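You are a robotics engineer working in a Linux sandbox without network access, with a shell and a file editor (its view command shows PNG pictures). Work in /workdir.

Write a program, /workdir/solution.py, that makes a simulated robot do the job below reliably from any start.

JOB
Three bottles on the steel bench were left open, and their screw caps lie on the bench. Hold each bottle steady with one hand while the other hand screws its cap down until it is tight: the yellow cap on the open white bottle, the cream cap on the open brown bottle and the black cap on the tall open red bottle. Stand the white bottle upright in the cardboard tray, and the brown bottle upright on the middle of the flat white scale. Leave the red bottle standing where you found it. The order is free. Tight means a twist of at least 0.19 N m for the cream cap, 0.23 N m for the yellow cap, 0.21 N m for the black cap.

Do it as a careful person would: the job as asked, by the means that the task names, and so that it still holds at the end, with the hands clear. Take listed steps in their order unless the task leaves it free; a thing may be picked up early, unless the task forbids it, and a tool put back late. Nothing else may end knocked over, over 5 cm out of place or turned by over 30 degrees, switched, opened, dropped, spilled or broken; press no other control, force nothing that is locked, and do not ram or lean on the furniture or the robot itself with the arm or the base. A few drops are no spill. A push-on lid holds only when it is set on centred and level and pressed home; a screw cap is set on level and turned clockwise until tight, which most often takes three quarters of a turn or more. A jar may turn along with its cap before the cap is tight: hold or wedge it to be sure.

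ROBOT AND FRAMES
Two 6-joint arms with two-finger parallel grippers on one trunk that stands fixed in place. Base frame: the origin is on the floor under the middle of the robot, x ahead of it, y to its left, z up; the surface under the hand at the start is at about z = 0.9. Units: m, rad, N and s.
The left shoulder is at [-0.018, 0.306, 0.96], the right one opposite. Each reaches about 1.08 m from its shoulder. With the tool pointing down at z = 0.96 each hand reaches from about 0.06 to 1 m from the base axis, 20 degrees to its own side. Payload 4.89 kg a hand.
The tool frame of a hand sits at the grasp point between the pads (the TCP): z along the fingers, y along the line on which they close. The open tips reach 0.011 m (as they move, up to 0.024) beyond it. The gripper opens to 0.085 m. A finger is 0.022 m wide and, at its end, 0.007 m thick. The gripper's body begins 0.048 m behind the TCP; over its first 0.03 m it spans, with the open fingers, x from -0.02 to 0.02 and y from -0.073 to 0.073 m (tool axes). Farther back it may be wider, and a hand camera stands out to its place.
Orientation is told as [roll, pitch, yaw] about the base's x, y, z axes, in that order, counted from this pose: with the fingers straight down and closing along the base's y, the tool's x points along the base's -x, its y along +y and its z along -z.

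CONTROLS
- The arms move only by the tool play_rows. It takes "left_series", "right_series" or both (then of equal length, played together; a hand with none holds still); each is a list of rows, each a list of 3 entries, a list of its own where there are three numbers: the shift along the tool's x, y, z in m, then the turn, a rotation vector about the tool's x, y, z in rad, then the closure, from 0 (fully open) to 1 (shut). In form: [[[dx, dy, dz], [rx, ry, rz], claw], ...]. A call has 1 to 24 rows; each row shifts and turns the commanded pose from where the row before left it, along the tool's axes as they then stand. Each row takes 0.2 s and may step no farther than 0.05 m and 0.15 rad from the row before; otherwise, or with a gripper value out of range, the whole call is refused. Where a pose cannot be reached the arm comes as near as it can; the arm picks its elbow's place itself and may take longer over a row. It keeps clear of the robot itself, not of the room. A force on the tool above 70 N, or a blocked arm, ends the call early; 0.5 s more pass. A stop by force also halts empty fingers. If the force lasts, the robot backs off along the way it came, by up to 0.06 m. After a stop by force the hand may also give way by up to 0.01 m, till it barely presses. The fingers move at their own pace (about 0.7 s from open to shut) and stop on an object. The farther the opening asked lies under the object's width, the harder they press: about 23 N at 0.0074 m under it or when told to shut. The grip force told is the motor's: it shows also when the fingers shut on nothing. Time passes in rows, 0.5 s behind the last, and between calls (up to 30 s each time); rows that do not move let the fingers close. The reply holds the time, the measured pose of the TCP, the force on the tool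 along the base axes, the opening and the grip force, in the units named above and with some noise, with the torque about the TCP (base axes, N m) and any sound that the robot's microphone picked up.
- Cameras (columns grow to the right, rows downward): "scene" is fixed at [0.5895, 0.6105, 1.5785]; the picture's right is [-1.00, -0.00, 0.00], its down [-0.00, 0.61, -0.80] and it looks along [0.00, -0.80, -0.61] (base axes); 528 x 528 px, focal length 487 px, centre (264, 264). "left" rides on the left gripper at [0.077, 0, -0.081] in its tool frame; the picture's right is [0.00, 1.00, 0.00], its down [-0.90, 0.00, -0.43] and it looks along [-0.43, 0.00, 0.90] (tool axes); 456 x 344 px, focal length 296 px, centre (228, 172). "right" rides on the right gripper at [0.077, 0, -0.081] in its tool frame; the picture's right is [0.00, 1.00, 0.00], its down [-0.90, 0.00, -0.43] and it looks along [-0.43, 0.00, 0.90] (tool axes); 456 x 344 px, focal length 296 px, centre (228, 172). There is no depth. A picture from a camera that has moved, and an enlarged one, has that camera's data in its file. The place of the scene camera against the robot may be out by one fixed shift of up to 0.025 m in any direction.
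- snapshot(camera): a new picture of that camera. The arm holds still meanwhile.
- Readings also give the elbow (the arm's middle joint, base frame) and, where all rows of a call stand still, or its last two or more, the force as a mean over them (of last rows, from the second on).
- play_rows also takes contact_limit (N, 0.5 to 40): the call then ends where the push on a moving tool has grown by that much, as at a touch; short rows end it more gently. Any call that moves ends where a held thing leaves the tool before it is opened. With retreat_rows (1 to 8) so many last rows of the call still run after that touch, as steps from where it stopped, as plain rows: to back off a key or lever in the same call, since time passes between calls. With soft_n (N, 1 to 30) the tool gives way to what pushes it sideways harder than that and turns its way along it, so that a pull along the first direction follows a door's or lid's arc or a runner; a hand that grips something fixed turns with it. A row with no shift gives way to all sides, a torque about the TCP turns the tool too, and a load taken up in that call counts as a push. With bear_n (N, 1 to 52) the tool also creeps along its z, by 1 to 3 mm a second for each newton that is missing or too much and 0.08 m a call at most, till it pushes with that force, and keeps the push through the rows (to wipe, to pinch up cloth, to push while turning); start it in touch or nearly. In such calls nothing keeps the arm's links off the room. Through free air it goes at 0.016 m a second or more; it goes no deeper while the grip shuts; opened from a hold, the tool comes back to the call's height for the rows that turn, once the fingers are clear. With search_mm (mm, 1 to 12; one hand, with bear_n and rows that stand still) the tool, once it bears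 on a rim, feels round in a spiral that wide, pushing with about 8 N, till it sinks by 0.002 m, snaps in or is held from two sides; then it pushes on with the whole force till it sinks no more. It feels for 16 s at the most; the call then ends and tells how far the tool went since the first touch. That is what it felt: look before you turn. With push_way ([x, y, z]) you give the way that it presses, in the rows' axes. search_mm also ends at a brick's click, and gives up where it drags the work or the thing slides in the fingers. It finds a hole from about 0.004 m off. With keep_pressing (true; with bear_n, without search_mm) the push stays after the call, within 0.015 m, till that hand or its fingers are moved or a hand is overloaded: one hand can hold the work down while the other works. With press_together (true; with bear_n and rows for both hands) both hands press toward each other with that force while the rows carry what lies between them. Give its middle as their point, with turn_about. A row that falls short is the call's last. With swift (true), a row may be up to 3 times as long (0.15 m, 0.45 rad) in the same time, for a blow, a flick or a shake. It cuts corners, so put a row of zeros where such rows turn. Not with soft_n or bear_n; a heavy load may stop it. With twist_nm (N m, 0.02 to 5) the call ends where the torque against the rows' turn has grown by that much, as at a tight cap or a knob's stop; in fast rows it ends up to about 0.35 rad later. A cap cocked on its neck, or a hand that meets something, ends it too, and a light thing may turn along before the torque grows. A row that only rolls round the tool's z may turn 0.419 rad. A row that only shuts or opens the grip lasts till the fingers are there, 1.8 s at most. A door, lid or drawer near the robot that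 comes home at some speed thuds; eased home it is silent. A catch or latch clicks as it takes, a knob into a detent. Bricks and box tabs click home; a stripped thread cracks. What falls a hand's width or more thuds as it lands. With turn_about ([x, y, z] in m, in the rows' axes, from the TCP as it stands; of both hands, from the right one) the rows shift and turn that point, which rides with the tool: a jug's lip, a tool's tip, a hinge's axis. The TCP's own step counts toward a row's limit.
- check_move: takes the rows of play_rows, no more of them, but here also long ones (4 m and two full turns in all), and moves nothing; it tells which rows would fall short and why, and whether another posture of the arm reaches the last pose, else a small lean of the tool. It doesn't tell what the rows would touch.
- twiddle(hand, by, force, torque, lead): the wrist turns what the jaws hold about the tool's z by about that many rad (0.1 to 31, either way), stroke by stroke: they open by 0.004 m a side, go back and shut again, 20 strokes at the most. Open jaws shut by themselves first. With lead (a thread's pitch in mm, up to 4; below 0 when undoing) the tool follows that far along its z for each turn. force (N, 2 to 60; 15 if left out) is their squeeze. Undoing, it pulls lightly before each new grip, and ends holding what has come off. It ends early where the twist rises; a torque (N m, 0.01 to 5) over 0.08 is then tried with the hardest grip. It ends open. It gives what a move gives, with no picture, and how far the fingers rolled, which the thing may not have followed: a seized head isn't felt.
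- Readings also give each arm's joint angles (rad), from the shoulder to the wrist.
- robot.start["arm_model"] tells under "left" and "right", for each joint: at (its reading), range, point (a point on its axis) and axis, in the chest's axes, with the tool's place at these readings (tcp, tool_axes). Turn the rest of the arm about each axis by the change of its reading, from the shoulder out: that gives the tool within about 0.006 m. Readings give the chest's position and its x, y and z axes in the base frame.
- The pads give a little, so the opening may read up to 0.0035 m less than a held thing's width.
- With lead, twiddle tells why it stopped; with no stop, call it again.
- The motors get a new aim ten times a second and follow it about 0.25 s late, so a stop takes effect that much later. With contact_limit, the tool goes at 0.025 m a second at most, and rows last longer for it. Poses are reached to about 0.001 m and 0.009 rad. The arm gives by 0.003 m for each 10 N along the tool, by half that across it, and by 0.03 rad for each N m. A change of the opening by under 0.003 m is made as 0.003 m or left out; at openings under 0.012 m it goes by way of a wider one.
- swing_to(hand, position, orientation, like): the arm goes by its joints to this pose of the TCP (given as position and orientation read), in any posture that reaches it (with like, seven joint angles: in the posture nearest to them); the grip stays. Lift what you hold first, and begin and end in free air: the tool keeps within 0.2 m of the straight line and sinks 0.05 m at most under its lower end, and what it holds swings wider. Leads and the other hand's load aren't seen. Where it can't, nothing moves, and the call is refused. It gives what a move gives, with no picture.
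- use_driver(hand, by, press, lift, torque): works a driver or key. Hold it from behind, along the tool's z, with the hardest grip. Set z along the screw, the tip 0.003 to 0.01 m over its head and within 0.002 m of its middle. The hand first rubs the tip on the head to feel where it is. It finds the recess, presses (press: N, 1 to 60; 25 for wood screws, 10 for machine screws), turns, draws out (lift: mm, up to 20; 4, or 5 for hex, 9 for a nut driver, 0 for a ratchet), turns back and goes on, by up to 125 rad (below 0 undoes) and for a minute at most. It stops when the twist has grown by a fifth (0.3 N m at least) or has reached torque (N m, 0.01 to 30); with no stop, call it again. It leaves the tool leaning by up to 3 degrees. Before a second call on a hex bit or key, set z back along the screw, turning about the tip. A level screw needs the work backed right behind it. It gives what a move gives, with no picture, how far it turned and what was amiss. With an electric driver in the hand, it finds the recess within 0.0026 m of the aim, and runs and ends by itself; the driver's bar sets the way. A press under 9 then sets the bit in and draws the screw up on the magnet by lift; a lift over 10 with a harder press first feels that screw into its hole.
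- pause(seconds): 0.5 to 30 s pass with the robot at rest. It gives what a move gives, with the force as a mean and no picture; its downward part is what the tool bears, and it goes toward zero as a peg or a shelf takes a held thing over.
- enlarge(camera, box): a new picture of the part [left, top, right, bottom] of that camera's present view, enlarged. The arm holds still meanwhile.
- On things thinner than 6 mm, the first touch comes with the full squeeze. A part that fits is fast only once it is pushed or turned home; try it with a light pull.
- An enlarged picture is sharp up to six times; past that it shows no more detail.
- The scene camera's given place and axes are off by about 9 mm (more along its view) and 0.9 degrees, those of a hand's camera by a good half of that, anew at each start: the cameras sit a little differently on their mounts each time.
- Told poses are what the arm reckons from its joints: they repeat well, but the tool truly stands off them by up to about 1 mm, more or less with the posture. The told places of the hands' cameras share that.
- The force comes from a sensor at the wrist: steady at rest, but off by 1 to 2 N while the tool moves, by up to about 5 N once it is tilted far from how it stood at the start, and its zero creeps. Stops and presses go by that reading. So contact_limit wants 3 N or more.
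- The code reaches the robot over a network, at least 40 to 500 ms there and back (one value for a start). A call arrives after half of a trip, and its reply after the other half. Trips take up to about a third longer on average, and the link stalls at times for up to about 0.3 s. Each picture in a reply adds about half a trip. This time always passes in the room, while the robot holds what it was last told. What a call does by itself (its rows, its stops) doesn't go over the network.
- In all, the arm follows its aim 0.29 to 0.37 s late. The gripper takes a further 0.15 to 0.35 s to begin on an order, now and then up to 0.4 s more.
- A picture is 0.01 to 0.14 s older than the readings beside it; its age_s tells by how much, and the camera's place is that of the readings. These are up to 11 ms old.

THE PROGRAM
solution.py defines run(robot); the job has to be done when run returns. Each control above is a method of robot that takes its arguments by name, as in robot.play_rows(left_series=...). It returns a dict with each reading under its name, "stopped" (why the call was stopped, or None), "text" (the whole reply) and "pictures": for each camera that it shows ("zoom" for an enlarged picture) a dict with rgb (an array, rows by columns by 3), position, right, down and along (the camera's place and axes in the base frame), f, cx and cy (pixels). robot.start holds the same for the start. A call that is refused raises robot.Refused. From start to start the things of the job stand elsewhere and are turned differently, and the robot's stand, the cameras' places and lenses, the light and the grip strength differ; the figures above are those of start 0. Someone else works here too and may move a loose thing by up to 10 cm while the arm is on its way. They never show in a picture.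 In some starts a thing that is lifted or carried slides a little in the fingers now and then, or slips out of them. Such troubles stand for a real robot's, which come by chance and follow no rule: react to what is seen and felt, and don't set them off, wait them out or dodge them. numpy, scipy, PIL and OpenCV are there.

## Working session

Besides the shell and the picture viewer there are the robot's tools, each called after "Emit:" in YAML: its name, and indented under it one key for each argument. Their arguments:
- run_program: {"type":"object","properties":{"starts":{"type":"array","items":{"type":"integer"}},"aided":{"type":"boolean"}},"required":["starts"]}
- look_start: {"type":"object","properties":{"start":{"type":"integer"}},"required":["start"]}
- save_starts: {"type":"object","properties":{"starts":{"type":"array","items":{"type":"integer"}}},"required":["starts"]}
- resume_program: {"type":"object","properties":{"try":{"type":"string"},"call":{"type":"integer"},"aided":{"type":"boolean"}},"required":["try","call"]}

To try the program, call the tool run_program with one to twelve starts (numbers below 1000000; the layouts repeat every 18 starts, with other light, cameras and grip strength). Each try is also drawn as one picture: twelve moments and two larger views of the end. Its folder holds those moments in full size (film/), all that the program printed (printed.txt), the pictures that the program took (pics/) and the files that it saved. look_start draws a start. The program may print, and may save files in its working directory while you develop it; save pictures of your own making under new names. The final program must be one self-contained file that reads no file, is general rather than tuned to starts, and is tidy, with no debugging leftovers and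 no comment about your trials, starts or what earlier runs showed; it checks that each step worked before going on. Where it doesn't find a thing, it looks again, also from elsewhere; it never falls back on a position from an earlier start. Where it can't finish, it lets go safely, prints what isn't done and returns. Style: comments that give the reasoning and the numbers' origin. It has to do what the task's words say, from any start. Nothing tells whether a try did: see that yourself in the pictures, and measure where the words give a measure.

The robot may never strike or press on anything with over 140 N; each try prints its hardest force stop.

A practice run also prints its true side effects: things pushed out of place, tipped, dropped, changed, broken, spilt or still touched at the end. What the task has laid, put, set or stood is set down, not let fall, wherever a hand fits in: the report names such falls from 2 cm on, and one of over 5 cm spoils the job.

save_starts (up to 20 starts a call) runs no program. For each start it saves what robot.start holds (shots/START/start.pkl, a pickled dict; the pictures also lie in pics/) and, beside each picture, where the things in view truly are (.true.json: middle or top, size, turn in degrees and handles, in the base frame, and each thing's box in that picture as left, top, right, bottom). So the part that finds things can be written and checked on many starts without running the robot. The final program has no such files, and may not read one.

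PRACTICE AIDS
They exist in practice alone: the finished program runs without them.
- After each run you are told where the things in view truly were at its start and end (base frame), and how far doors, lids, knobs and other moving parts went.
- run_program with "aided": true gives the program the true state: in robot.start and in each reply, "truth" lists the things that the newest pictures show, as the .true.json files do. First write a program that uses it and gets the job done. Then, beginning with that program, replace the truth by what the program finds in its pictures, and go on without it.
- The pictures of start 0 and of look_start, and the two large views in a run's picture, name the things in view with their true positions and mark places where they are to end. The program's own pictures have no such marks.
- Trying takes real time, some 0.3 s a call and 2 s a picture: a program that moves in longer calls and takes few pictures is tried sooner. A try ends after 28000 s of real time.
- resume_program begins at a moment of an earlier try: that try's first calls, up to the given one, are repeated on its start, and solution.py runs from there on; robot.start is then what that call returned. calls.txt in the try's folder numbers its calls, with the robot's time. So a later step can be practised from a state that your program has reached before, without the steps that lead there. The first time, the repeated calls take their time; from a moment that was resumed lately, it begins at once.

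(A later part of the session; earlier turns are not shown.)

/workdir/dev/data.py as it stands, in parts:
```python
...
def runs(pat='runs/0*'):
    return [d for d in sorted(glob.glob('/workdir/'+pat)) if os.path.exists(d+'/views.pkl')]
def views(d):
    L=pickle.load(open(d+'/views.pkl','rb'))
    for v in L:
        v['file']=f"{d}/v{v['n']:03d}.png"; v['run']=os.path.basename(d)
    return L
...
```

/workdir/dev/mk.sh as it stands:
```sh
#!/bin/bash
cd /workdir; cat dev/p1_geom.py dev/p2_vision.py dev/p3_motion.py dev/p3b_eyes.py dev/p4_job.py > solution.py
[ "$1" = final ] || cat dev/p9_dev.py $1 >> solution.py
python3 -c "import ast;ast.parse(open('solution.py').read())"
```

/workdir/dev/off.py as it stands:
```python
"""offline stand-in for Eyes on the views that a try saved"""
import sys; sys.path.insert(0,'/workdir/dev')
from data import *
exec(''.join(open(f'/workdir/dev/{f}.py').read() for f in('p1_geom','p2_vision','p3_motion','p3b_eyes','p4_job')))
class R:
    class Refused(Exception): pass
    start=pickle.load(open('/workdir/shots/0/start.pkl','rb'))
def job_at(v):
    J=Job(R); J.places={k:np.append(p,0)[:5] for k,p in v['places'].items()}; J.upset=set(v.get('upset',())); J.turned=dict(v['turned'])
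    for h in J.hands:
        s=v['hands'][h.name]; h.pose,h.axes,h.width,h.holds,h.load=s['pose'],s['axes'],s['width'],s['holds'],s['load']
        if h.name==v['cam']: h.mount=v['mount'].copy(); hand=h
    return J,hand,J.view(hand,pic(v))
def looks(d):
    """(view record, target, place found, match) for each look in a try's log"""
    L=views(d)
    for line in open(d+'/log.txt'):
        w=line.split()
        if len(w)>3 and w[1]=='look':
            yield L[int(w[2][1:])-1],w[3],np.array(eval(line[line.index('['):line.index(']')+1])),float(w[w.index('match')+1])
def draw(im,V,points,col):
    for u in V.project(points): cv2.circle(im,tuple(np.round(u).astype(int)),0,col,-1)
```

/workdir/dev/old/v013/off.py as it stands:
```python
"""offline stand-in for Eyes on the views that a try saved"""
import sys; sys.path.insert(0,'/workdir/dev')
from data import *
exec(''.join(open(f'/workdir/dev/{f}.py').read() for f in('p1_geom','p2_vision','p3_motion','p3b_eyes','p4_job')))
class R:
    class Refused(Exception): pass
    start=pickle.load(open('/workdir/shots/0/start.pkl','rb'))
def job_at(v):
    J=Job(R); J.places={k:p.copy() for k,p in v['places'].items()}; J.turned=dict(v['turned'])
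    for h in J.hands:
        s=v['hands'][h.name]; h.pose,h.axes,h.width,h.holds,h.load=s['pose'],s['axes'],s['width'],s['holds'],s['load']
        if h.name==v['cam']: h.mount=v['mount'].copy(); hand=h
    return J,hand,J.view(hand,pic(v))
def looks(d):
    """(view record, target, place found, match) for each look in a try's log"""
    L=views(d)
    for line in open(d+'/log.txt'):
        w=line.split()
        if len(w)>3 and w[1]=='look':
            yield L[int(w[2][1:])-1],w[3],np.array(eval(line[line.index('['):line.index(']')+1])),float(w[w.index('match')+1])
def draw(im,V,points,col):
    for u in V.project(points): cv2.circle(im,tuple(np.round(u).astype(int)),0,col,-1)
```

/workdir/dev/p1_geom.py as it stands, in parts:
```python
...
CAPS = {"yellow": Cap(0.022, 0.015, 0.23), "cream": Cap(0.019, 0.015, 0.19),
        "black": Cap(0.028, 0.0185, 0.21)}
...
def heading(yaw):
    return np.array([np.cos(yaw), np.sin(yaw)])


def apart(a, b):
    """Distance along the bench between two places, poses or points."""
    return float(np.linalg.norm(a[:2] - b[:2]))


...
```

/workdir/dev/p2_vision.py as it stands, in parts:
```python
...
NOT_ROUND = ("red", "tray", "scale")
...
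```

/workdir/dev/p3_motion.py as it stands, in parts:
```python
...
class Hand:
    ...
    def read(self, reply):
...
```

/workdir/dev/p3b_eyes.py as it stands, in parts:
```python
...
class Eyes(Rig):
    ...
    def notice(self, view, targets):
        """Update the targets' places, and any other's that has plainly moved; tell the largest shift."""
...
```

```bash
cd /workdir; cat runs/020_start107/log.txt | cut -c1-210
```

```text
   0.0 finish #0 red
   0.0 cap_bottle #0 red
 471.2 calibrate #2 right red
 476.8   look v1 red [0.654, -0.167, -0.493, 0.0, 0.0] shift 2.1 match 0.677 seen 1.0 err [1.3, 0.1] cpu 0.4
 483.8   look v2 red [0.652, -0.166, -0.511, 0.0, 0.0] shift 2.5 match 0.553 seen 1.0 err [-1.1, 1.0] cpu 0.3
 483.8   -> calibrate [3.642, 3.646, 2.625, -3.876, 7.184, 0.0]
 483.8 pick_cap #8 right black
 492.0   look v3 black [0.506, -0.103, 0.372, 0.0, 0.0] shift 3.9 match 0.505 seen 1.0 err [0.5, -0.3] cpu 0.1
 496.1   play 14 right {'contact_limit': 8}  [506.0, -103.1, 927.5, 0.024, 0.002] w 0.056 F [0.8, 0.4, 0.4] M 0.02 
 499.8 hold #16 right red
 505.3   look v4 red [0.653, -0.167, -0.537, 0.0, 0.0] shift 0.8 match 0.52 seen 0.945 err [-0.1, -0.2] cpu 0.5
 511.0   look v5 red [0.653, -0.167, -0.537, 0.0, 0.0] shift 0.1 match 0.513 seen 0.945 err [-0.2, -0.2] cpu 0.5
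 516.0 seat #25 right red 2.994
 521.0   look v6 red [0.654, -0.166, -0.537, 0.0, 0.0] shift 1.5 match 0.516 seen 0.962 err [0.9, 0.9] cpu 0.6
 526.2   play 29 right {'contact_limit': 4}  12 (right hand): the force on the tool changed by as much as was asked; the [654.6, -166.4, 1193.4, 2.992, 0.002] w 0.037 F [0.0, 0.3, 1.2] M 0.0 
 527.9   play 30 right {'bear_n': 8}  [654.5, -166.3, 1193.3, 2.992, -0.002] w 0.037 F [0.7, 0.2, 7.2] M 0.02 
 544.9   play 31 right {'bear_n': 8, 'search_mm': 6}  [653.2, -172.0, 1193.5, 2.994, -0.002] w 0.037 F [3.4, -0.4, 6.8] M 0.0 
 544.9 SETBACK in seat the black cap did not go over the neck
 544.9 SETBACK in cap_bottle the black cap did not go over the neck
 544.9 SETBACK in finish the black cap did not go over the neck
 544.9 recover #31 red
 562.0 survey #39
 596.1   -> survey v12 {'white': ([0.856, 0.199, -0.0, 0.004, 0.0], [-3.0, 2.9]), 'brown': ([0.867, -0.118, 0.0, 0.018, 0.0], [1.8, 0.5]), 'red': ([0.653, -0.164, -0.528, 0.0, 0.0], [0.2, 3.3]), 'tray': ([0.865
 596.1 put_cap #59 right
 606.0   play 62 right {'contact_limit': 5}  6 (right hand): the force on the tool changed by as much as was asked; the  [489.1, -122.6, 927.5, -0.002, 0.004] w 0.036 F [1.2, -0.5, 2.0] M 0.0 
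 606.0   -> haul slid -0.02
 609.0 finish #64 red
 609.0 cap_bottle #64 red
 609.0 calibrate #64 right red
 609.0   -> calibrate [3.642, 3.646, 2.625, -3.876, 7.184, 0.0]
 609.0 pick_cap #64 right black
 609.0 plan_turn #64 black
 609.0   -> plan_turn right [0.016, 0.018, -0.785, 0.037] [0.494, -0.134, 0.929, -1.048, -0.785] [0.486, -0.156] -1.571
 614.6   look v13 black [0.488, -0.123, -0.0, 0.0, 0.0] shift 0.6 match 0.553 seen 1.0 err [-0.3, -1.0] cpu 0.2
 618.6   play 70 right {'contact_limit': 8}  [494.2, -134.9, 929.8, -1.054, -0.789] w 0.056 F [1.4, -1.1, 0.5] M 0.06 
 630.5   play 75 right {'contact_limit': 5}  10 (right hand): the force on the tool changed by as much as was asked; the [472.1, -159.9, 931.3, 0.287, 0.787] w 0.037 F [1.4, 1.2, 1.5] M -0.05 
 630.5   -> haul slid -0.281
 633.6 plan_turn #77 black
 633.6   -> plan_turn right [0.016, 0.018, 1.571, 0.037] [0.488, -0.155, 0.937, 0.284, 0.0] [0.431, 0.001] 1.571
 638.2   look v14 black [0.475, -0.159, 0.293, 0.018, 1.571] shift 2.2 match 0.681 seen 1.0 err [-12.4, -3.6] cpu 0.2
 642.1   play 83 right {'contact_limit': 8}  [490.7, -154.3, 937.1, 0.294, -0.003] w 0.057 F [0.9, -0.2, 0.4] M 0.0 
 652.0   play 88 right {'contact_limit': 5}  9 (right hand): the force on the tool changed by as much as was asked; the  [432.7, 2.3, 942.3, 0.602, -0.0] w 0.036 F [1.3, 0.3, 0.9] M -0.01 
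 652.0   -> haul slid 5.3
 654.8 plan_turn #90 black
 654.8   -> plan_turn right [0.016, 0.018, 0.785, 0.037] [0.443, 0.01, 0.932, 0.608, -0.785] [0.509, -0.101] 0.0
 659.0   look v15 black [0.422, -0.011, 0.608, 0.018, 1.571] shift 4.4 match 0.492 seen 1.0 err [-10.3, -7.9] cpu 0.3
 665.3   play 98 right {'contact_limit': 8}  [445.2, 6.6, 931.9, 0.602, -0.78] w 0.056 F [0.0, -1.3, -0.2] M -0.12 
 675.8   play 103 right {'contact_limit': 5}  10 (right hand): the force on the tool changed by as much as was asked; the [496.6, -106.1, 931.3, 0.373, 0.785] w 0.037 F [1.0, 1.6, 1.2] M -0.08 
 675.8   -> haul slid 2.147
 683.6   look v16 black [0.509, -0.101, 0.372, 0.0, 0.0] shift 0.3 match 0.617 seen 1.0 err [0.1, -0.3] cpu 0.1
 689.7   play 113 right {'contact_limit': 8}  [508.8, -101.4, 927.4, 0.021, 0.006] w 0.057 F [0.9, -0.2, 0.3] M 0.01 
 692.8 hold #115 right red
 698.4   look v17 red [0.653, -0.167, -0.528, 0.0, 0.0] shift 3.7 match 0.531 seen 0.984 err [-0.1, -0.4] cpu 0.9
 704.9   look v18 red [0.653, -0.167, -0.537, 0.0, 0.0] shift 0.3 match 0.521 seen 0.992 err [-0.2, -0.1] cpu 0.7
 710.9 seat #124 right red 2.994
 715.8   look v19 red [0.653, -0.167, -0.528, 0.0, 0.0] shift 0.2 match 0.551 seen 0.938 err [0.7, 0.7] cpu 0.4
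 722.2   play 129 right {'contact_limit': 4}  13 (right hand): the force on the tool changed by as much as was asked; the [652.9, -167.1, 1192.5, 2.988, 0.001] w 0.037 F [1.6, 0.0, 1.9] M 0.01 
 723.9   play 130 right {'bear_n': 8}  [652.7, -167.1, 1192.3, 2.988, -0.0] w 0.037 F [1.3, -0.1, 7.4] M 0.01 
 730.3   play 131 right {'bear_n': 8, 'search_mm': 6}  4 (right hand): it sank and bears again, or is held from two sides; the com [652.2, -168.4, 1173.0, 2.988, 0.002] w 0.037 F [1.1, 1.5, 0.7] M 0.01 
 730.3 screw #131 right red 2.994 -2.606
 740.6   play 135 right {'bear_n': 5, 'twist_nm': 0.1}  [652.5, -168.3, 1169.9, -1.805, -0.0] w 0.037 F [0.3, -0.3, 3.2] M 0.02 
 741.7   play 136 right {'bear_n': 5, 'twist_nm': 0.1}  [652.4, -168.3, 1169.7, -2.006, -0.0] w 0.037 F [0.6, 0.2, 4.7] M 0.04 
 757.2   play 141 right {'bear_n': 5, 'twist_nm': 0.1}  15 (right hand): the torque grew by the amount asked; the commanded pose is [652.2, -168.2, 1166.4, 0.447, 0.002] w 0.037 F [1.3, 1.7, 1.3] M -0.24 
 760.3   -> screw 7.67 0.3 0.0
 760.3 unscrew #144 right red 2.994 -2.606
 799.1   play 156 right {'contact_limit': 10}  [652.6, -167.9, 1202.8, 1.735, 0.002] w 0.037 F [0.7, 0.1, -0.6] M -0.02 
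 799.1 SETBACK in cap_bottle test
 799.1 SETBACK in finish test
 799.1 recover #156 red
 813.4 survey #163
 847.5   -> survey v25 {'white': ([0.856, 0.199, 0.0, 0.004, 0.0], [-3.0, 2.9]), 'brown': ([0.866, -0.118, -0.0, 0.018, 0.0], [1.0, 0.8]), 'red': ([0.654, -0.165, -0.537, 0.0, 0.0], [1.0, 2.8]), 'tray': ([0.865
 847.5 put_cap #183 right
 857.3   play 186 right {'contact_limit': 5}  7 (right hand): the force on the tool changed by as much as was asked; the  [486.2, -122.8, 925.3, -0.002, 0.0] w 0.037 F [1.0, 0.2, 0.2] M -0.01 
 857.3   -> haul slid -2.22
 860.3 finish #188 red
 860.3 cap_bottle #188 red
 860.3 calibrate #188 right red
 860.3   -> calibrate [3.642, 3.646, 2.625, -3.876, 7.184, 0.0]
 860.3 pick_cap #188 right black
 863.5   look v26 black [0.486, -0.123, -0.0, 0.0, 0.0] shift 1.3 match 0.564 seen 1.0 err [0.3, 0.4] cpu 0.2
 867.7   play 194 right {'contact_limit': 8}  [486.4, -122.9, 927.3, -0.002, 0.002] w 0.057 F [0.5, 0.1, 0.3] M 0.0 
 871.2 hold #196 right red
 877.1   look v27 red [0.653, -0.168, -0.545, 0.0, 0.0] shift 3.1 match 0.532 seen 0.969 err [-0.5, 0.1] cpu 0.5
 882.9   look v28 red [0.653, -0.168, -0.554, 0.0, 0.0] shift 0.1 match 0.53 seen 0.969 err [-0.5, 0.0] cpu 0.6
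 887.9 seat #205 right red 2.993
 892.8   look v29 red [0.653, -0.167, -0.563, 0.0, 0.0] shift 1.5 match 0.517 seen 0.962 err [0.3, 1.3] cpu 0.5
 900.0   play 211 right {'contact_limit': 4}  12 (right hand): the force on the tool changed by as much as was asked; the [653.1, -166.6, 1192.8, 2.993, 0.0] w 0.037 F [0.3, -0.2, 0.4] M 0.0 
 901.6   play 212 right {'bear_n': 8}  [652.9, -166.7, 1192.7, 2.994, -0.001] w 0.037 F [1.4, 0.4, 8.4] M 0.0 
 907.9   play 213 right {'bear_n': 8, 'search_mm': 6}  4 (right hand): it sank and bears again, or is held from two sides; the com [652.5, -167.8, 1173.5, 2.993, -0.0] w 0.037 F [0.5, 0.3, 0.7] M 0.0 
 907.9 screw #213 right red 2.993 -2.607
 919.1   play 217 right {'bear_n': 5, 'twist_nm': 0.1}  [652.8, -168.1, 1170.5, -1.806, 0.0] w 0.037 F [1.4, -0.1, 4.2] M 0.04 
 920.1   play 218 right {'bear_n': 5, 'twist_nm': 0.1}  [652.8, -168.1, 1170.3, -2.004, 0.0] w 0.037 F [0.7, 0.7, 4.2] M 0.03 
 936.5   play 223 right {'bear_n': 5, 'twist_nm': 0.1}  15 (right hand): the torque grew by the amount asked; the commanded pose is [652.6, -168.2, 1166.8, 0.485, -0.004] w 0.037 F [2.5, 1.1, 1.4] M -0.17 
 939.6   -> screw 7.635 0.27 0.001
 945.7 watch #230 red
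 948.2   look v30 red [0.653, -0.168, -0.572, 0.0, 0.0] shift 1.4 match 0.68 seen 1.0 err [-0.2, -0.0] cpu 0.4
 948.2 finish #233 red
 948.2 watch #233 red
 950.8   look v31 red [0.653, -0.168, -0.572, 0.0, 0.0] shift 0.3 match 0.694 seen 1.0 err [0.1, -0.0] cpu 0.4
```

```bash
cd /workdir; python3 - <<'EOF'
import sys; sys.path.insert(0,'/workdir/dev')
from data import *
L=views('/workdir/runs/020_start107')
for v in L: print(v['n'],v['tag'],v['cam'],np.round(v['hands']['left']['pose'],3),np.round(v['hands']['right']['pose'],3),v['raw'].get('brown',{}).get('centre'),v['raw'].get('brown',{}).get('yaw'))
EOF
ls runs/020_start107/film
```

```text
1 w right [0.38 0.42 1.3  0.   0.  ] [ 0.653 -0.165  1.24  -1.374 -0.003] [0.865, -0.119, 1.01] 155.0
2 w right [0.38 0.42 1.3  0.   0.  ] [ 0.653 -0.166  1.241  1.768  0.003] [0.865, -0.119, 1.01] 155.0
3 pick_cap right [ 0.38   0.42   1.3   -0.     0.002] [ 0.51  -0.101  0.987  0.024  0.007] [0.865, -0.119, 1.01] 155.0
4 hold right [ 0.38   0.42   1.3   -0.     0.002] [ 0.653 -0.168  1.241  0.187  0.002] [0.865, -0.119, 1.01] 155.0
5 hold right [ 0.569 -0.118  1.033 -0.533  1.128] [ 0.653 -0.168  1.241  0.187  0.002] [0.865, -0.119, 1.01] 155.0
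6 seat right [ 0.631 -0.153  1.036 -0.537  1.138] [ 6.520e-01 -1.670e-01  1.241e+00  2.993e+00  2.000e-03] [0.865, -0.119, 1.01] 155.0
7 survey left [ 0.581  0.222  1.338 -0.117 -0.005] [ 0.38  -0.421  1.299  0.003  0.002] [0.865, -0.119, 1.01] 155.0
8 survey right [ 0.581  0.222  1.338 -0.117 -0.005] [ 0.579 -0.219  1.339  0.119 -0.   ] [0.865, -0.119, 1.01] 155.0
9 survey left [ 0.361  0.219  1.34  -0.     0.   ] [ 0.579 -0.22   1.34   0.117 -0.   ] [0.865, -0.119, 1.01] 155.0
10 survey right [ 0.361  0.219  1.34  -0.     0.   ] [ 0.361 -0.221  1.34   0.007  0.003] [0.865, -0.119, 1.01] 155.0
11 survey left [ 0.5    0.02   1.34  -0.597  0.147] [ 0.36  -0.221  1.34   0.007  0.003] [0.865, -0.119, 1.01] 155.0
12 survey right [0.38  0.42  1.3   0.    0.004] [ 0.5   -0.02   1.34   0.597  0.143] [0.865, -0.119, 1.01] 155.0
13 stand_up right [0.38  0.42  1.3   0.    0.004] [ 0.515 -0.17   0.972 -1.042 -0.778] [0.865, -0.119, 1.01] 155.0
14 stand_up right [0.38  0.42  1.3   0.    0.004] [ 0.488 -0.155  0.998  0.285  0.003] [0.865, -0.119, 1.01] 155.0
15 stand_up right [0.38  0.42  1.3   0.    0.004] [ 0.479  0.034  0.974  0.611 -0.785] [0.865, -0.119, 1.01] 155.0
16 pick_cap right [0.38  0.42  1.3   0.    0.004] [ 0.509 -0.101  0.988  0.021 -0.   ] [0.865, -0.119, 1.01] 155.0
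17 hold right [0.381 0.42  1.3   0.    0.004] [ 0.655 -0.165  1.24   0.201 -0.005] [0.865, -0.119, 1.01] 155.0
18 hold right [ 0.569 -0.119  1.035 -0.525  1.127] [ 0.655 -0.165  1.24   0.199 -0.004] [0.865, -0.119, 1.01] 155.0
19 seat right [ 0.63  -0.154  1.036 -0.526  1.141] [ 0.653 -0.168  1.241  2.99   0.   ] [0.865, -0.119, 1.01] 155.0
20 survey left [ 0.581  0.222  1.34  -0.117 -0.005] [ 0.38  -0.42   1.3    0.002  0.   ] [0.865, -0.119, 1.01] 155.0
21 survey right [ 0.581  0.223  1.34  -0.117 -0.005] [ 0.581 -0.22   1.339  0.115 -0.003] [0.865, -0.119, 1.01] 155.0
22 survey left [ 0.361  0.218  1.339 -0.     0.002] [ 0.581 -0.22   1.34   0.115 -0.003] [0.865, -0.119, 1.01] 155.0
23 survey right [ 0.361  0.218  1.339 -0.     0.002] [ 0.359 -0.22   1.339  0.002  0.009] [0.865, -0.119, 1.01] 155.0
24 survey left [ 0.499  0.021  1.34  -0.597  0.152] [ 0.36  -0.22   1.339  0.002  0.009] [0.865, -0.119, 1.01] 155.0
25 survey right [ 0.38   0.421  1.301 -0.004 -0.   ] [ 0.5   -0.02   1.341  0.604  0.157] [0.865, -0.119, 1.01] 155.0
26 pick_cap right [ 0.38   0.421  1.301 -0.005 -0.   ] [ 0.488 -0.122  0.987 -0.002  0.002] [0.865, -0.119, 1.01] 155.0
27 hold right [ 0.38   0.421  1.301 -0.005 -0.   ] [ 0.654 -0.164  1.241  0.195 -0.002] [0.865, -0.119, 1.01] 155.0
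28 hold right [ 0.57  -0.118  1.034 -0.543  1.136] [ 0.654 -0.165  1.241  0.195 -0.002] [0.865, -0.119, 1.01] 155.0
29 seat right [ 0.631 -0.154  1.036 -0.548  1.134] [ 0.652 -0.168  1.241  2.995 -0.   ] [0.865, -0.119, 1.01] 155.0
30 watch right [ 0.567 -0.114  1.046 -0.551  1.138] [ 5.16e-01 -2.24e-01  1.33e+00  4.01e-01 -1.00e-03] [0.865, -0.119, 1.01] 155.0
31 watch right [ 0.567 -0.114  1.046 -0.551  1.138] [ 0.514 -0.226  1.33   0.399  0.004] [0.865, -0.119, 1.01] 155.0
00_262s.png
01_294s.png
02_327s.png
03_384s.png
04_428s.png
05_477s.png
06_545s.png
07_606s.png
08_673s.png
09_788s.png
10_877s.png
11_951s.png
```

View /workdir/runs/020_start107/film.png

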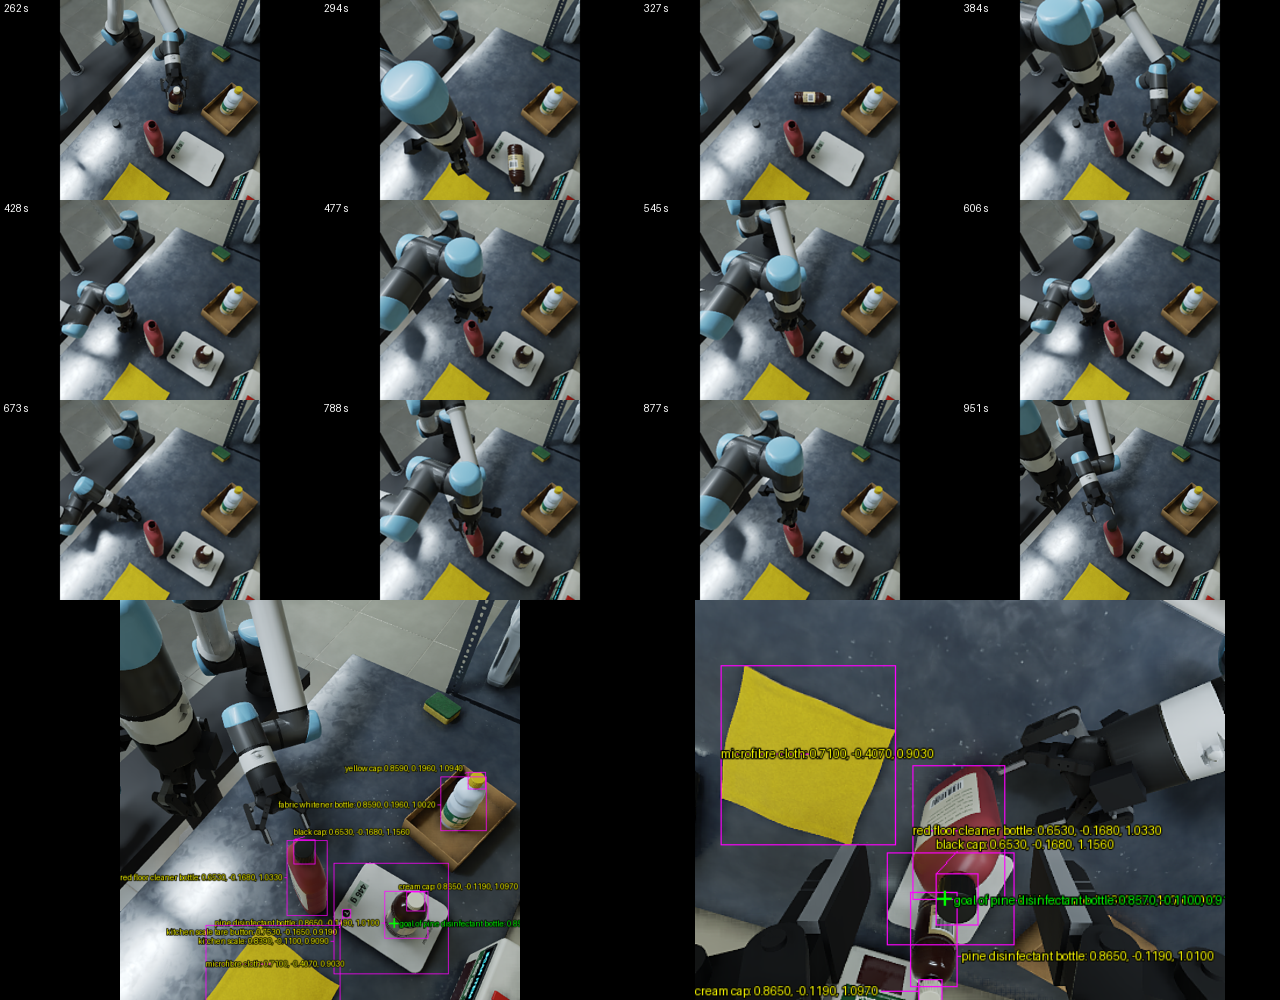

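```bash
cd /workdir; cat > dev/displace.py <<'EOF'
import sys,time,collections; sys.path.insert(0,'/workdir/dev')
exec(open('/workdir/dev/off.py').read())
rng=np.random.default_rng(0); res=collections.Counter()
for d in runs('runs/'+sys.argv[1]):
    for v,name,found,match in looks(d):
        if match<0.3 or v['tag'] in('seat',): continue
        J,hand,V=job_at(v)
        if name not in J.places: continue
        found=np.append(found,0)[:5]
        J.places[name]=found+np.array([*(rng.uniform(0.03,0.1)*heading(rng.uniform(0,6.3))),rng.uniform(-.3,.3)*(name in NOT_ROUND),0,0])
        believed=J.places[name].copy()
        try:
            J.notice(V,[name]); e=apart(J.places[name],found)
            out='found' if e<0.008 else ('WRONG-stay' if apart(J.places[name],believed)<0.02 else 'WRONG-other')
        except Setback: out='setback'
        res[v['tag'],name in CAPS,out]+=1
        if out!='found': print(v['run'],v['n'],v['tag'],name,out,match,np.round(believed-found,3),np.round(J.places[name]-found,3),flush=True)
for k in sorted(res): print(k,res[k])
EOF
nohup nice python3 dev/displace.py '013*' > /tmp/displace.txt 2>&1 &
dev/mk.sh; awk 'length>120{print FILENAME": "FNR}' dev/p[1-4]*.py
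```

```text
dev/p3b_eyes_aided.py: 7
dev/p3b_eyes_aided.py: 8
dev/p3b_eyes_aided.py: 23
dev/p3b_eyes_aided.py: 24
dev/p3b_eyes_aided.py: 30
dev/p3b_eyes_aided.py: 32
dev/p3b_eyes_aided.py: 38
dev/p3b_eyes_aided.py: 39
dev/p3b_eyes_aided.py: 47
```

Emit:
run_program:
  starts: [112,113,114,115,116,117,118,119,120,121,122,123]

```text
start 112: the program ran to its end; ended at 382 s after 204 calls; force stops 0; side effects: none; picture: runs/021_start112/film.png
truly, at the start (base frame, m): fabric whitener bottle middle [0.719, 0.145, 0.998], turned -110.0 degrees; pine disinfectant bottle middle [0.712, -0.037, 0.992], turned -77.0 degrees; red floor cleaner bottle middle [0.723, -0.257, 1.033], turned 15.0 degrees; display tray top [0.943, 0.11, 0.904], turned -154.0 degrees; kitchen scale pan top [0.928, -0.161, 0.918], turned -90.0 degrees; yellow cap middle [0.55, 0.14, 0.911], turned -90.0 degrees
truly, at the end (base frame, m): fabric whitener bottle middle [0.949, 0.111, 1.002], turned -89.0 degrees; pine disinfectant bottle middle [0.929, -0.162, 1.01], turned -78.0 degrees; red floor cleaner bottle middle [0.723, -0.258, 1.033], turned 15.0 degrees; display tray top [0.943, 0.11, 0.904], turned -154.0 degrees; kitchen scale pan top [0.928, -0.161, 0.918], turned -90.0 degrees; black cap middle [0.723, -0.258, 1.156], turned -19.0 degrees
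truly, parts that move: kitchen scale tare button slides from 0 (shut) to 2 (open) mm: -0 at the start, -0 to -0 on the way, -0 at the end

start 113: the program ran to its end; ended at 492 s after 239 calls; force stops 0; side effects: none; picture: runs/021_start113/film.png
truly, at the start (base frame, m): fabric whitener bottle middle [0.643, 0.059, 0.998], turned 115.0 degrees; pine disinfectant bottle middle [0.569, -0.08, 0.992], turned -90.0 degrees; red floor cleaner bottle middle [0.569, -0.28, 1.033], turned 0.0 degrees; display tray top [0.86, 0.103, 0.904], turned 147.0 degrees; kitchen scale pan top [0.807, -0.21, 0.918], turned -90.0 degrees; black cap middle [0.48, -0.28, 0.914], turned -90.0 degrees; yellow cap middle [0.5, 0.14, 0.911], turned -90.0 degrees; kitchen scale tare button middle [0.703, -0.265, 0.919], slid to -0.0 (shut 0.0, open 0.002); cream cap middle [0.5, -0.08, 0.909], turned -90.0 degrees
truly, at the end (base frame, m): fabric whitener bottle middle [0.861, 0.106, 1.002], turned 153.0 degrees; pine disinfectant bottle middle [0.806, -0.217, 1.01], turned -88.0 degrees; red floor cleaner bottle middle [0.57, -0.279, 1.033], turned 0.0 degrees; display tray top [0.86, 0.103, 0.904], turned 147.0 degrees; kitchen scale pan top [0.807, -0.21, 0.918], turned -90.0 degrees; black cap middle [0.57, -0.279, 1.156], turned -9.0 degrees
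truly, parts that move: kitchen scale tare button slides from 0 (shut) to 2 (open) mm: -0 at the start, -0 to -0 on the way, -0 at the end

start 114: the program ran to its end; ended at 432 s after 202 calls; force stops 0; side effects: none; picture: runs/021_start114/film.png
truly, at the start (base frame, m): fabric whitener bottle middle [0.638, 0.301, 0.998], turned -85.0 degrees; pine disinfectant bottle middle [0.638, 0.055, 0.992], turned -71.0 degrees; red floor cleaner bottle middle [0.625, -0.212, 1.033], turned 101.0 degrees; display tray top [0.836, 0.174, 0.904], turned -2.0 degrees; kitchen scale pan top [0.825, -0.11, 0.918], turned -90.0 degrees; yellow cap middle [0.5, 0.24, 0.911], turned -90.0 degrees; black cap middle [0.48, -0.18, 0.914], turned -90.0 degrees; cream cap middle [0.5, 0.02, 0.909], turned -90.0 degrees
truly, at the end (base frame, m): fabric whitener bottle middle [0.839, 0.176, 1.002], turned -83.0 degrees; pine disinfectant bottle middle [0.832, -0.114, 1.01], turned -57.0 degrees; red floor cleaner bottle middle [0.625, -0.212, 1.033], turned 101.0 degrees; kitchen scale pan top [0.825, -0.11, 0.918], turned -90.0 degrees; black cap middle [0.625, -0.212, 1.156], turned -6.0 degrees
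truly, parts that move: kitchen scale tare button slides from 0 (shut) to 2 (open) mm: -0 at the start, -0 to -0 on the way, -0 at the end; price checker switch turns from 8 (shut) to -8 (open) degrees: -8 at the start, -8 to -8 on the way, -8 at the end

start 115: the program ran to its end; ended at 393 s after 202 calls; force stops 0; side effects: none; picture: runs/021_start115/film.png
truly, at the start (base frame, m): fabric whitener bottle middle [0.695, 0.066, 0.998], turned 98.0 degrees; pine disinfectant bottle middle [0.692, -0.064, 0.992], turned -64.0 degrees; red floor cleaner bottle middle [0.644, -0.329, 1.033], turned -2.0 degrees; display tray top [0.902, 0.117, 0.904], turned 59.0 degrees; kitchen scale pan top [0.878, -0.176, 0.918], turned -90.0 degrees; yellow cap middle [0.5, 0.14, 0.911], turned -90.0 degrees
truly, at the end (base frame, m): fabric whitener bottle middle [0.908, 0.115, 1.002], turned 103.0 degrees; pine disinfectant bottle middle [0.878, -0.18, 1.01], turned -65.0 degrees; red floor cleaner bottle middle [0.644, -0.331, 1.033], turned -2.0 degrees; display tray top [0.902, 0.117, 0.904], turned 59.0 degrees; kitchen scale pan top [0.878, -0.176, 0.918], turned -90.0 degrees; black cap middle [0.644, -0.331, 1.156], turned -25.0 degrees
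truly, parts that move: kitchen scale tare button slides from 0 (shut) to 2 (open) mm: -0 at the start, -0 to -0 on the way, -0 at the end; price checker switch turns from 8 (shut) to -8 (open) degrees: -8 at the start, -8 to -8 on the way, -8 at the end; printer power switch turns from 8 (shut) to -8 (open) degrees: 8 at the start, 8 to 8 on the way, 8 at the end

start 116: the program ran to its end; ended at 377 s after 203 calls; force stops 0; side effects: none; picture: runs/021_start116/film.png
truly, at the start (base frame, m): fabric whitener bottle middle [0.631, 0.061, 0.998], turned 51.0 degrees; pine disinfectant bottle middle [0.645, -0.1, 0.992], turned 156.0 degrees; red floor cleaner bottle middle [0.705, -0.289, 1.033], turned 116.0 degrees; display tray top [0.91, 0.051, 0.904], turned -140.0 degrees; kitchen scale pan top [0.912, -0.26, 0.918], turned -90.0 degrees; black cap middle [0.48, -0.33, 0.914], turned -90.0 degrees; yellow cap middle [0.5, 0.09, 0.911], turned -90.0 degrees
truly, at the end (base frame, m): fabric whitener bottle middle [0.911, 0.052, 1.002], turned 97.0 degrees; pine disinfectant bottle middle [0.913, -0.267, 1.01], turned 160.0 degrees; red floor cleaner bottle middle [0.704, -0.289, 1.033], turned 116.0 degrees; display tray top [0.91, 0.051, 0.904], turned -140.0 degrees; kitchen scale pan top [0.912, -0.26, 0.918], turned -90.0 degrees; black cap middle [0.704, -0.289, 1.156], turned -15.0 degrees
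truly, parts that move: kitchen scale tare button slides from 0 (shut) to 2 (open) mm: -0 at the start, -0 to -0 on the way, -0 at the end; price checker switch turns from 8 (shut) to -8 (open) degrees: -8 at the start, -8 to -8 on the way, -8 at the end

start 117: the program ran to its end; ended at 422 s after 213 calls; force stops 0; side effects: none; picture: runs/021_start117/film.png
truly, at the start (base frame, m): fabric whitener bottle middle [0.64, 0.334, 0.998], turned 150.0 degrees; pine disinfectant bottle middle [0.658, 0.12, 0.992], turned 38.0 degrees; red floor cleaner bottle middle [0.586, -0.18, 1.033], turned 0.0 degrees; display tray top [0.886, 0.159, 0.904], turned -109.0 degrees; kitchen scale pan top [0.824, -0.11, 0.918], turned -90.0 degrees; yellow cap middle [0.5, 0.24, 0.911], turned -90.0 degrees; black cap middle [0.48, -0.18, 0.914], turned -90.0 degrees; cream cap middle [0.5, 0.02, 0.909], turned -90.0 degrees
truly, at the end (base frame, m): fabric whitener bottle middle [0.889, 0.16, 1.002], turned 157.0 degrees; pine disinfectant bottle middle [0.823, -0.108, 1.01], turned 33.0 degrees; red floor cleaner bottle middle [0.586, -0.18, 1.033], turned 0.0 degrees; display tray top [0.886, 0.159, 0.904], turned -109.0 degrees; kitchen scale pan top [0.824, -0.11, 0.918], turned -90.0 degrees; black cap middle [0.586, -0.18, 1.156], turned 29.0 degrees
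truly, parts that move: kitchen scale tare button slides from 0 (shut) to 2 (open) mm: -0 at the start, -0 to -0 on the way, -0 at the end; price checker switch turns from 8 (shut) to -8 (open) degrees: -8 at the start, -8 to -8 on the way, -8 at the end

start 118: the program ran to its end; ended at 532 s after 236 calls; force stops 0; side effects: none; picture: runs/021_start118/film.png
truly, at the start (base frame, m): fabric whitener bottle middle [0.692, 0.173, 0.998], turned 162.0 degrees; pine disinfectant bottle middle [0.622, 0.02, 0.992], turned -90.0 degrees; red floor cleaner bottle middle [0.622, -0.18, 1.033], turned 0.0 degrees; display tray top [0.94, 0.18, 0.904], turned -43.0 degrees; kitchen scale pan top [0.86, -0.11, 0.918], turned -90.0 degrees; black cap middle [0.53, -0.18, 0.914], turned -90.0 degrees; cream cap middle [0.55, 0.02, 0.909], turned -90.0 degrees
truly, at the end (base frame, m): fabric whitener bottle middle [0.943, 0.184, 1.002], turned 153.0 degrees; pine disinfectant bottle middle [0.859, -0.115, 1.01], turned -90.0 degrees; red floor cleaner bottle middle [0.622, -0.181, 1.033], turned 0.0 degrees; display tray top [0.94, 0.18, 0.904], turned -43.0 degrees; kitchen scale pan top [0.86, -0.11, 0.918], turned -90.0 degrees; black cap middle [0.622, -0.181, 1.156], turned -64.0 degrees
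truly, parts that move: kitchen scale tare button slides from 0 (shut) to 2 (open) mm: -0 at the start, -0 to -0 on the way, -0 at the end; top bench drawer slides from 0 (shut) to 400 (open) mm: 0 at the start, 0 to 0 on the way, 0 at the end; price checker switch turns from 8 (shut) to -8 (open) degrees: -8 at the start, -8 to -8 on the way, -8 at the end

start 119: the program ran to its end; ended at 595 s after 247 calls; force stops 0; side effects: none; picture: runs/021_start119/film.png
truly, at the start (base frame, m): fabric whitener bottle middle [0.74, 0.17, 0.998], turned -90.0 degrees; pine disinfectant bottle middle [0.74, -0.03, 0.992], turned -90.0 degrees; red floor cleaner bottle middle [0.74, -0.23, 1.033], turned 0.0 degrees; display tray top [0.96, 0.1, 0.904], turned 0.0 degrees; kitchen scale pan top [0.978, -0.16, 0.918], turned -90.0 degrees; black cap middle [0.58, -0.23, 0.914], turned -90.0 degrees; yellow cap middle [0.6, 0.19, 0.911], turned -90.0 degrees
truly, at the end (base frame, m): fabric whitener bottle middle [0.975, 0.104, 1.002], turned -100.0 degrees; pine disinfectant bottle middle [0.979, -0.159, 1.01], turned -92.0 degrees; red floor cleaner bottle middle [0.74, -0.231, 1.033], turned 0.0 degrees; display tray top [0.979, 0.099, 0.904], turned -3.0 degrees; kitchen scale pan top [0.978, -0.16, 0.918], turned -90.0 degrees; black cap middle [0.74, -0.231, 1.156], turned -1.0 degrees
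truly, parts that move: kitchen scale tare button slides from 0 (shut) to 2 (open) mm: -0 at the start, -0 to -0 on the way, -0 at the end; price checker switch turns from 8 (shut) to -8 (open) degrees: -8 at the start, -8 to -8 on the way, -8 at the end; left cupboard door turns from 0 (shut) to 100 (open) degrees: 0 at the start, 0 to 0 on the way, 0 at the end
Looking again, since the left hand fell short (stopped in row 9 (left hand): the held thing left the tool; the commanded pose is now the measured one).

start 120: the program ran to its end; ended at 425 s after 204 calls; force stops 0; side effects: none; picture: runs/021_start120/film.png
truly, at the start (base frame, m): fabric whitener bottle middle [0.697, 0.158, 0.998], turned -54.0 degrees; pine disinfectant bottle middle [0.678, -0.15, 0.992], turned 50.0 degrees; red floor cleaner bottle middle [0.677, -0.358, 1.033], turned -71.0 degrees; display tray top [0.953, 0.033, 0.904], turned 163.0 degrees; kitchen scale pan top [0.985, -0.26, 0.918], turned -90.0 degrees; yellow cap middle [0.55, 0.09, 0.911], turned -90.0 degrees
truly, at the end (base frame, m): fabric whitener bottle middle [0.953, 0.033, 1.002], turned -38.0 degrees; pine disinfectant bottle middle [0.982, -0.267, 1.01], turned 50.0 degrees; red floor cleaner bottle middle [0.677, -0.358, 1.033], turned -72.0 degrees; kitchen scale pan top [0.985, -0.26, 0.918], turned -90.0 degrees; black cap middle [0.677, -0.358, 1.156], turned -20.0 degrees
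truly, parts that move: kitchen scale tare button slides from 0 (shut) to 2 (open) mm: -0 at the start, -0 to -0 on the way, -0 at the end; price checker switch turns from 8 (shut) to -8 (open) degrees: -8 at the start, -8 to -8 on the way, -8 at the end

start 121: the program ran to its end; ended at 471 s after 249 calls; force stops 0; side effects: none; picture: runs/021_start121/film.png
truly, at the start (base frame, m): fabric whitener bottle middle [0.727, 0.099, 0.998], turned 64.0 degrees; pine disinfectant bottle middle [0.674, -0.03, 0.992], turned -90.0 degrees; red floor cleaner bottle middle [0.674, -0.23, 1.033], turned 0.0 degrees; display tray top [0.943, 0.198, 0.904], turned 42.0 degrees; kitchen scale pan top [0.912, -0.16, 0.918], turned -90.0 degrees; black cap middle [0.58, -0.23, 0.914], turned -90.0 degrees; yellow cap middle [0.6, 0.19, 0.911], turned -90.0 degrees
truly, at the end (base frame, m): fabric whitener bottle middle [0.939, 0.196, 1.002], turned 134.0 degrees; pine disinfectant bottle middle [0.911, -0.162, 1.01], turned -91.0 degrees; red floor cleaner bottle middle [0.674, -0.23, 1.033], turned 0.0 degrees; kitchen scale pan top [0.912, -0.16, 0.918], turned -90.0 degrees; black cap middle [0.674, -0.23, 1.156], turned 33.0 degrees
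truly, parts that move: kitchen scale tare button slides from 0 (shut) to 2 (open) mm: -0 at the start, -0 to -0 on the way, -0 at the end; top bench drawer slides from 0 (shut) to 400 (open) mm: 0 at the start, 0 to 0 on the way, 0 at the end; middle bench drawer slides from 0 (shut) to 400 (open) mm: 0 at the start, 0 to 0 on the way, 0 at the end; price checker switch turns from 8 (shut) to -8 (open) degrees: -8 at the start, -8 to -8 on the way, -8 at the end

start 122: the program ran to its end; ended at 483 s after 255 calls; force stops 0; side effects: none; picture: runs/021_start122/film.png
truly, at the start (base frame, m): fabric whitener bottle middle [0.739, 0.049, 0.998], turned -46.0 degrees; pine disinfectant bottle middle [0.735, -0.184, 0.992], turned -41.0 degrees; red floor cleaner bottle middle [0.692, -0.28, 1.033], turned 0.0 degrees; display tray top [0.972, 0.069, 0.904], turned 120.0 degrees; kitchen scale pan top [0.93, -0.21, 0.918], turned -90.0 degrees; yellow cap middle [0.6, 0.14, 0.911], turned -90.0 degrees
truly, at the end (base frame, m): fabric whitener bottle middle [0.972, 0.07, 1.002], turned -31.0 degrees; pine disinfectant bottle middle [0.939, -0.213, 1.01], turned -4.0 degrees; red floor cleaner bottle middle [0.692, -0.281, 1.033], turned 0.0 degrees; display tray top [0.972, 0.069, 0.904], turned 119.0 degrees; kitchen scale pan top [0.93, -0.21, 0.918], turned -90.0 degrees; black cap middle [0.692, -0.281, 1.156], turned -8.0 degrees
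truly, parts that move: kitchen scale tare button slides from 0 (shut) to 2 (open) mm: -0 at the start, -0 to -0 on the way, -0 at the end; top bench drawer slides from 0 (shut) to 400 (open) mm: 0 at the start, 0 to 0 on the way, 0 at the end; middle bench drawer slides from 0 (shut) to 400 (open) mm: 0 at the start, 0 to 0 on the way, 0 at the end; price checker switch turns from 8 (shut) to -8 (open) degrees: -8 at the start, -8 to -8 on the way, -8 at the end

start 123: the program ran to its end; ended at 402 s after 209 calls; force stops 0; side effects: none; picture: runs/021_start123/film.png
truly, at the start (base frame, m): fabric whitener bottle middle [0.68, -0.012, 0.998], turned -76.0 degrees; pine disinfectant bottle middle [0.691, -0.127, 0.992], turned 142.0 degrees; red floor cleaner bottle middle [0.643, -0.33, 1.033], turned 0.0 degrees; display tray top [0.958, -0.023, 0.904], turned -53.0 degrees; kitchen scale pan top [0.881, -0.26, 0.918], turned -90.0 degrees; black cap middle [0.53, -0.33, 0.914], turned -90.0 degrees; yellow cap middle [0.55, 0.09, 0.911], turned -90.0 degrees; cream cap middle [0.55, -0.13, 0.909], turned -90.0 degrees
truly, at the end (base frame, m): fabric whitener bottle middle [0.956, -0.022, 1.002], turned -10.0 degrees; pine disinfectant bottle middle [0.88, -0.26, 1.01], turned 140.0 degrees; red floor cleaner bottle middle [0.643, -0.33, 1.033], turned 0.0 degrees; display tray top [0.958, -0.023, 0.904], turned -53.0 degrees; kitchen scale pan top [0.881, -0.26, 0.918], turned -90.0 degrees; black cap middle [0.643, -0.33, 1.156], turned 0.0 degrees
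truly, parts that move: kitchen scale tare button slides from 0 (shut) to 2 (open) mm: -0 at the start, -0 to -0 on the way, -0 at the end; price checker switch turns from 8 (shut) to -8 (open) degrees: -8 at the start, -8 to -8 on the way, -8 at the end
```

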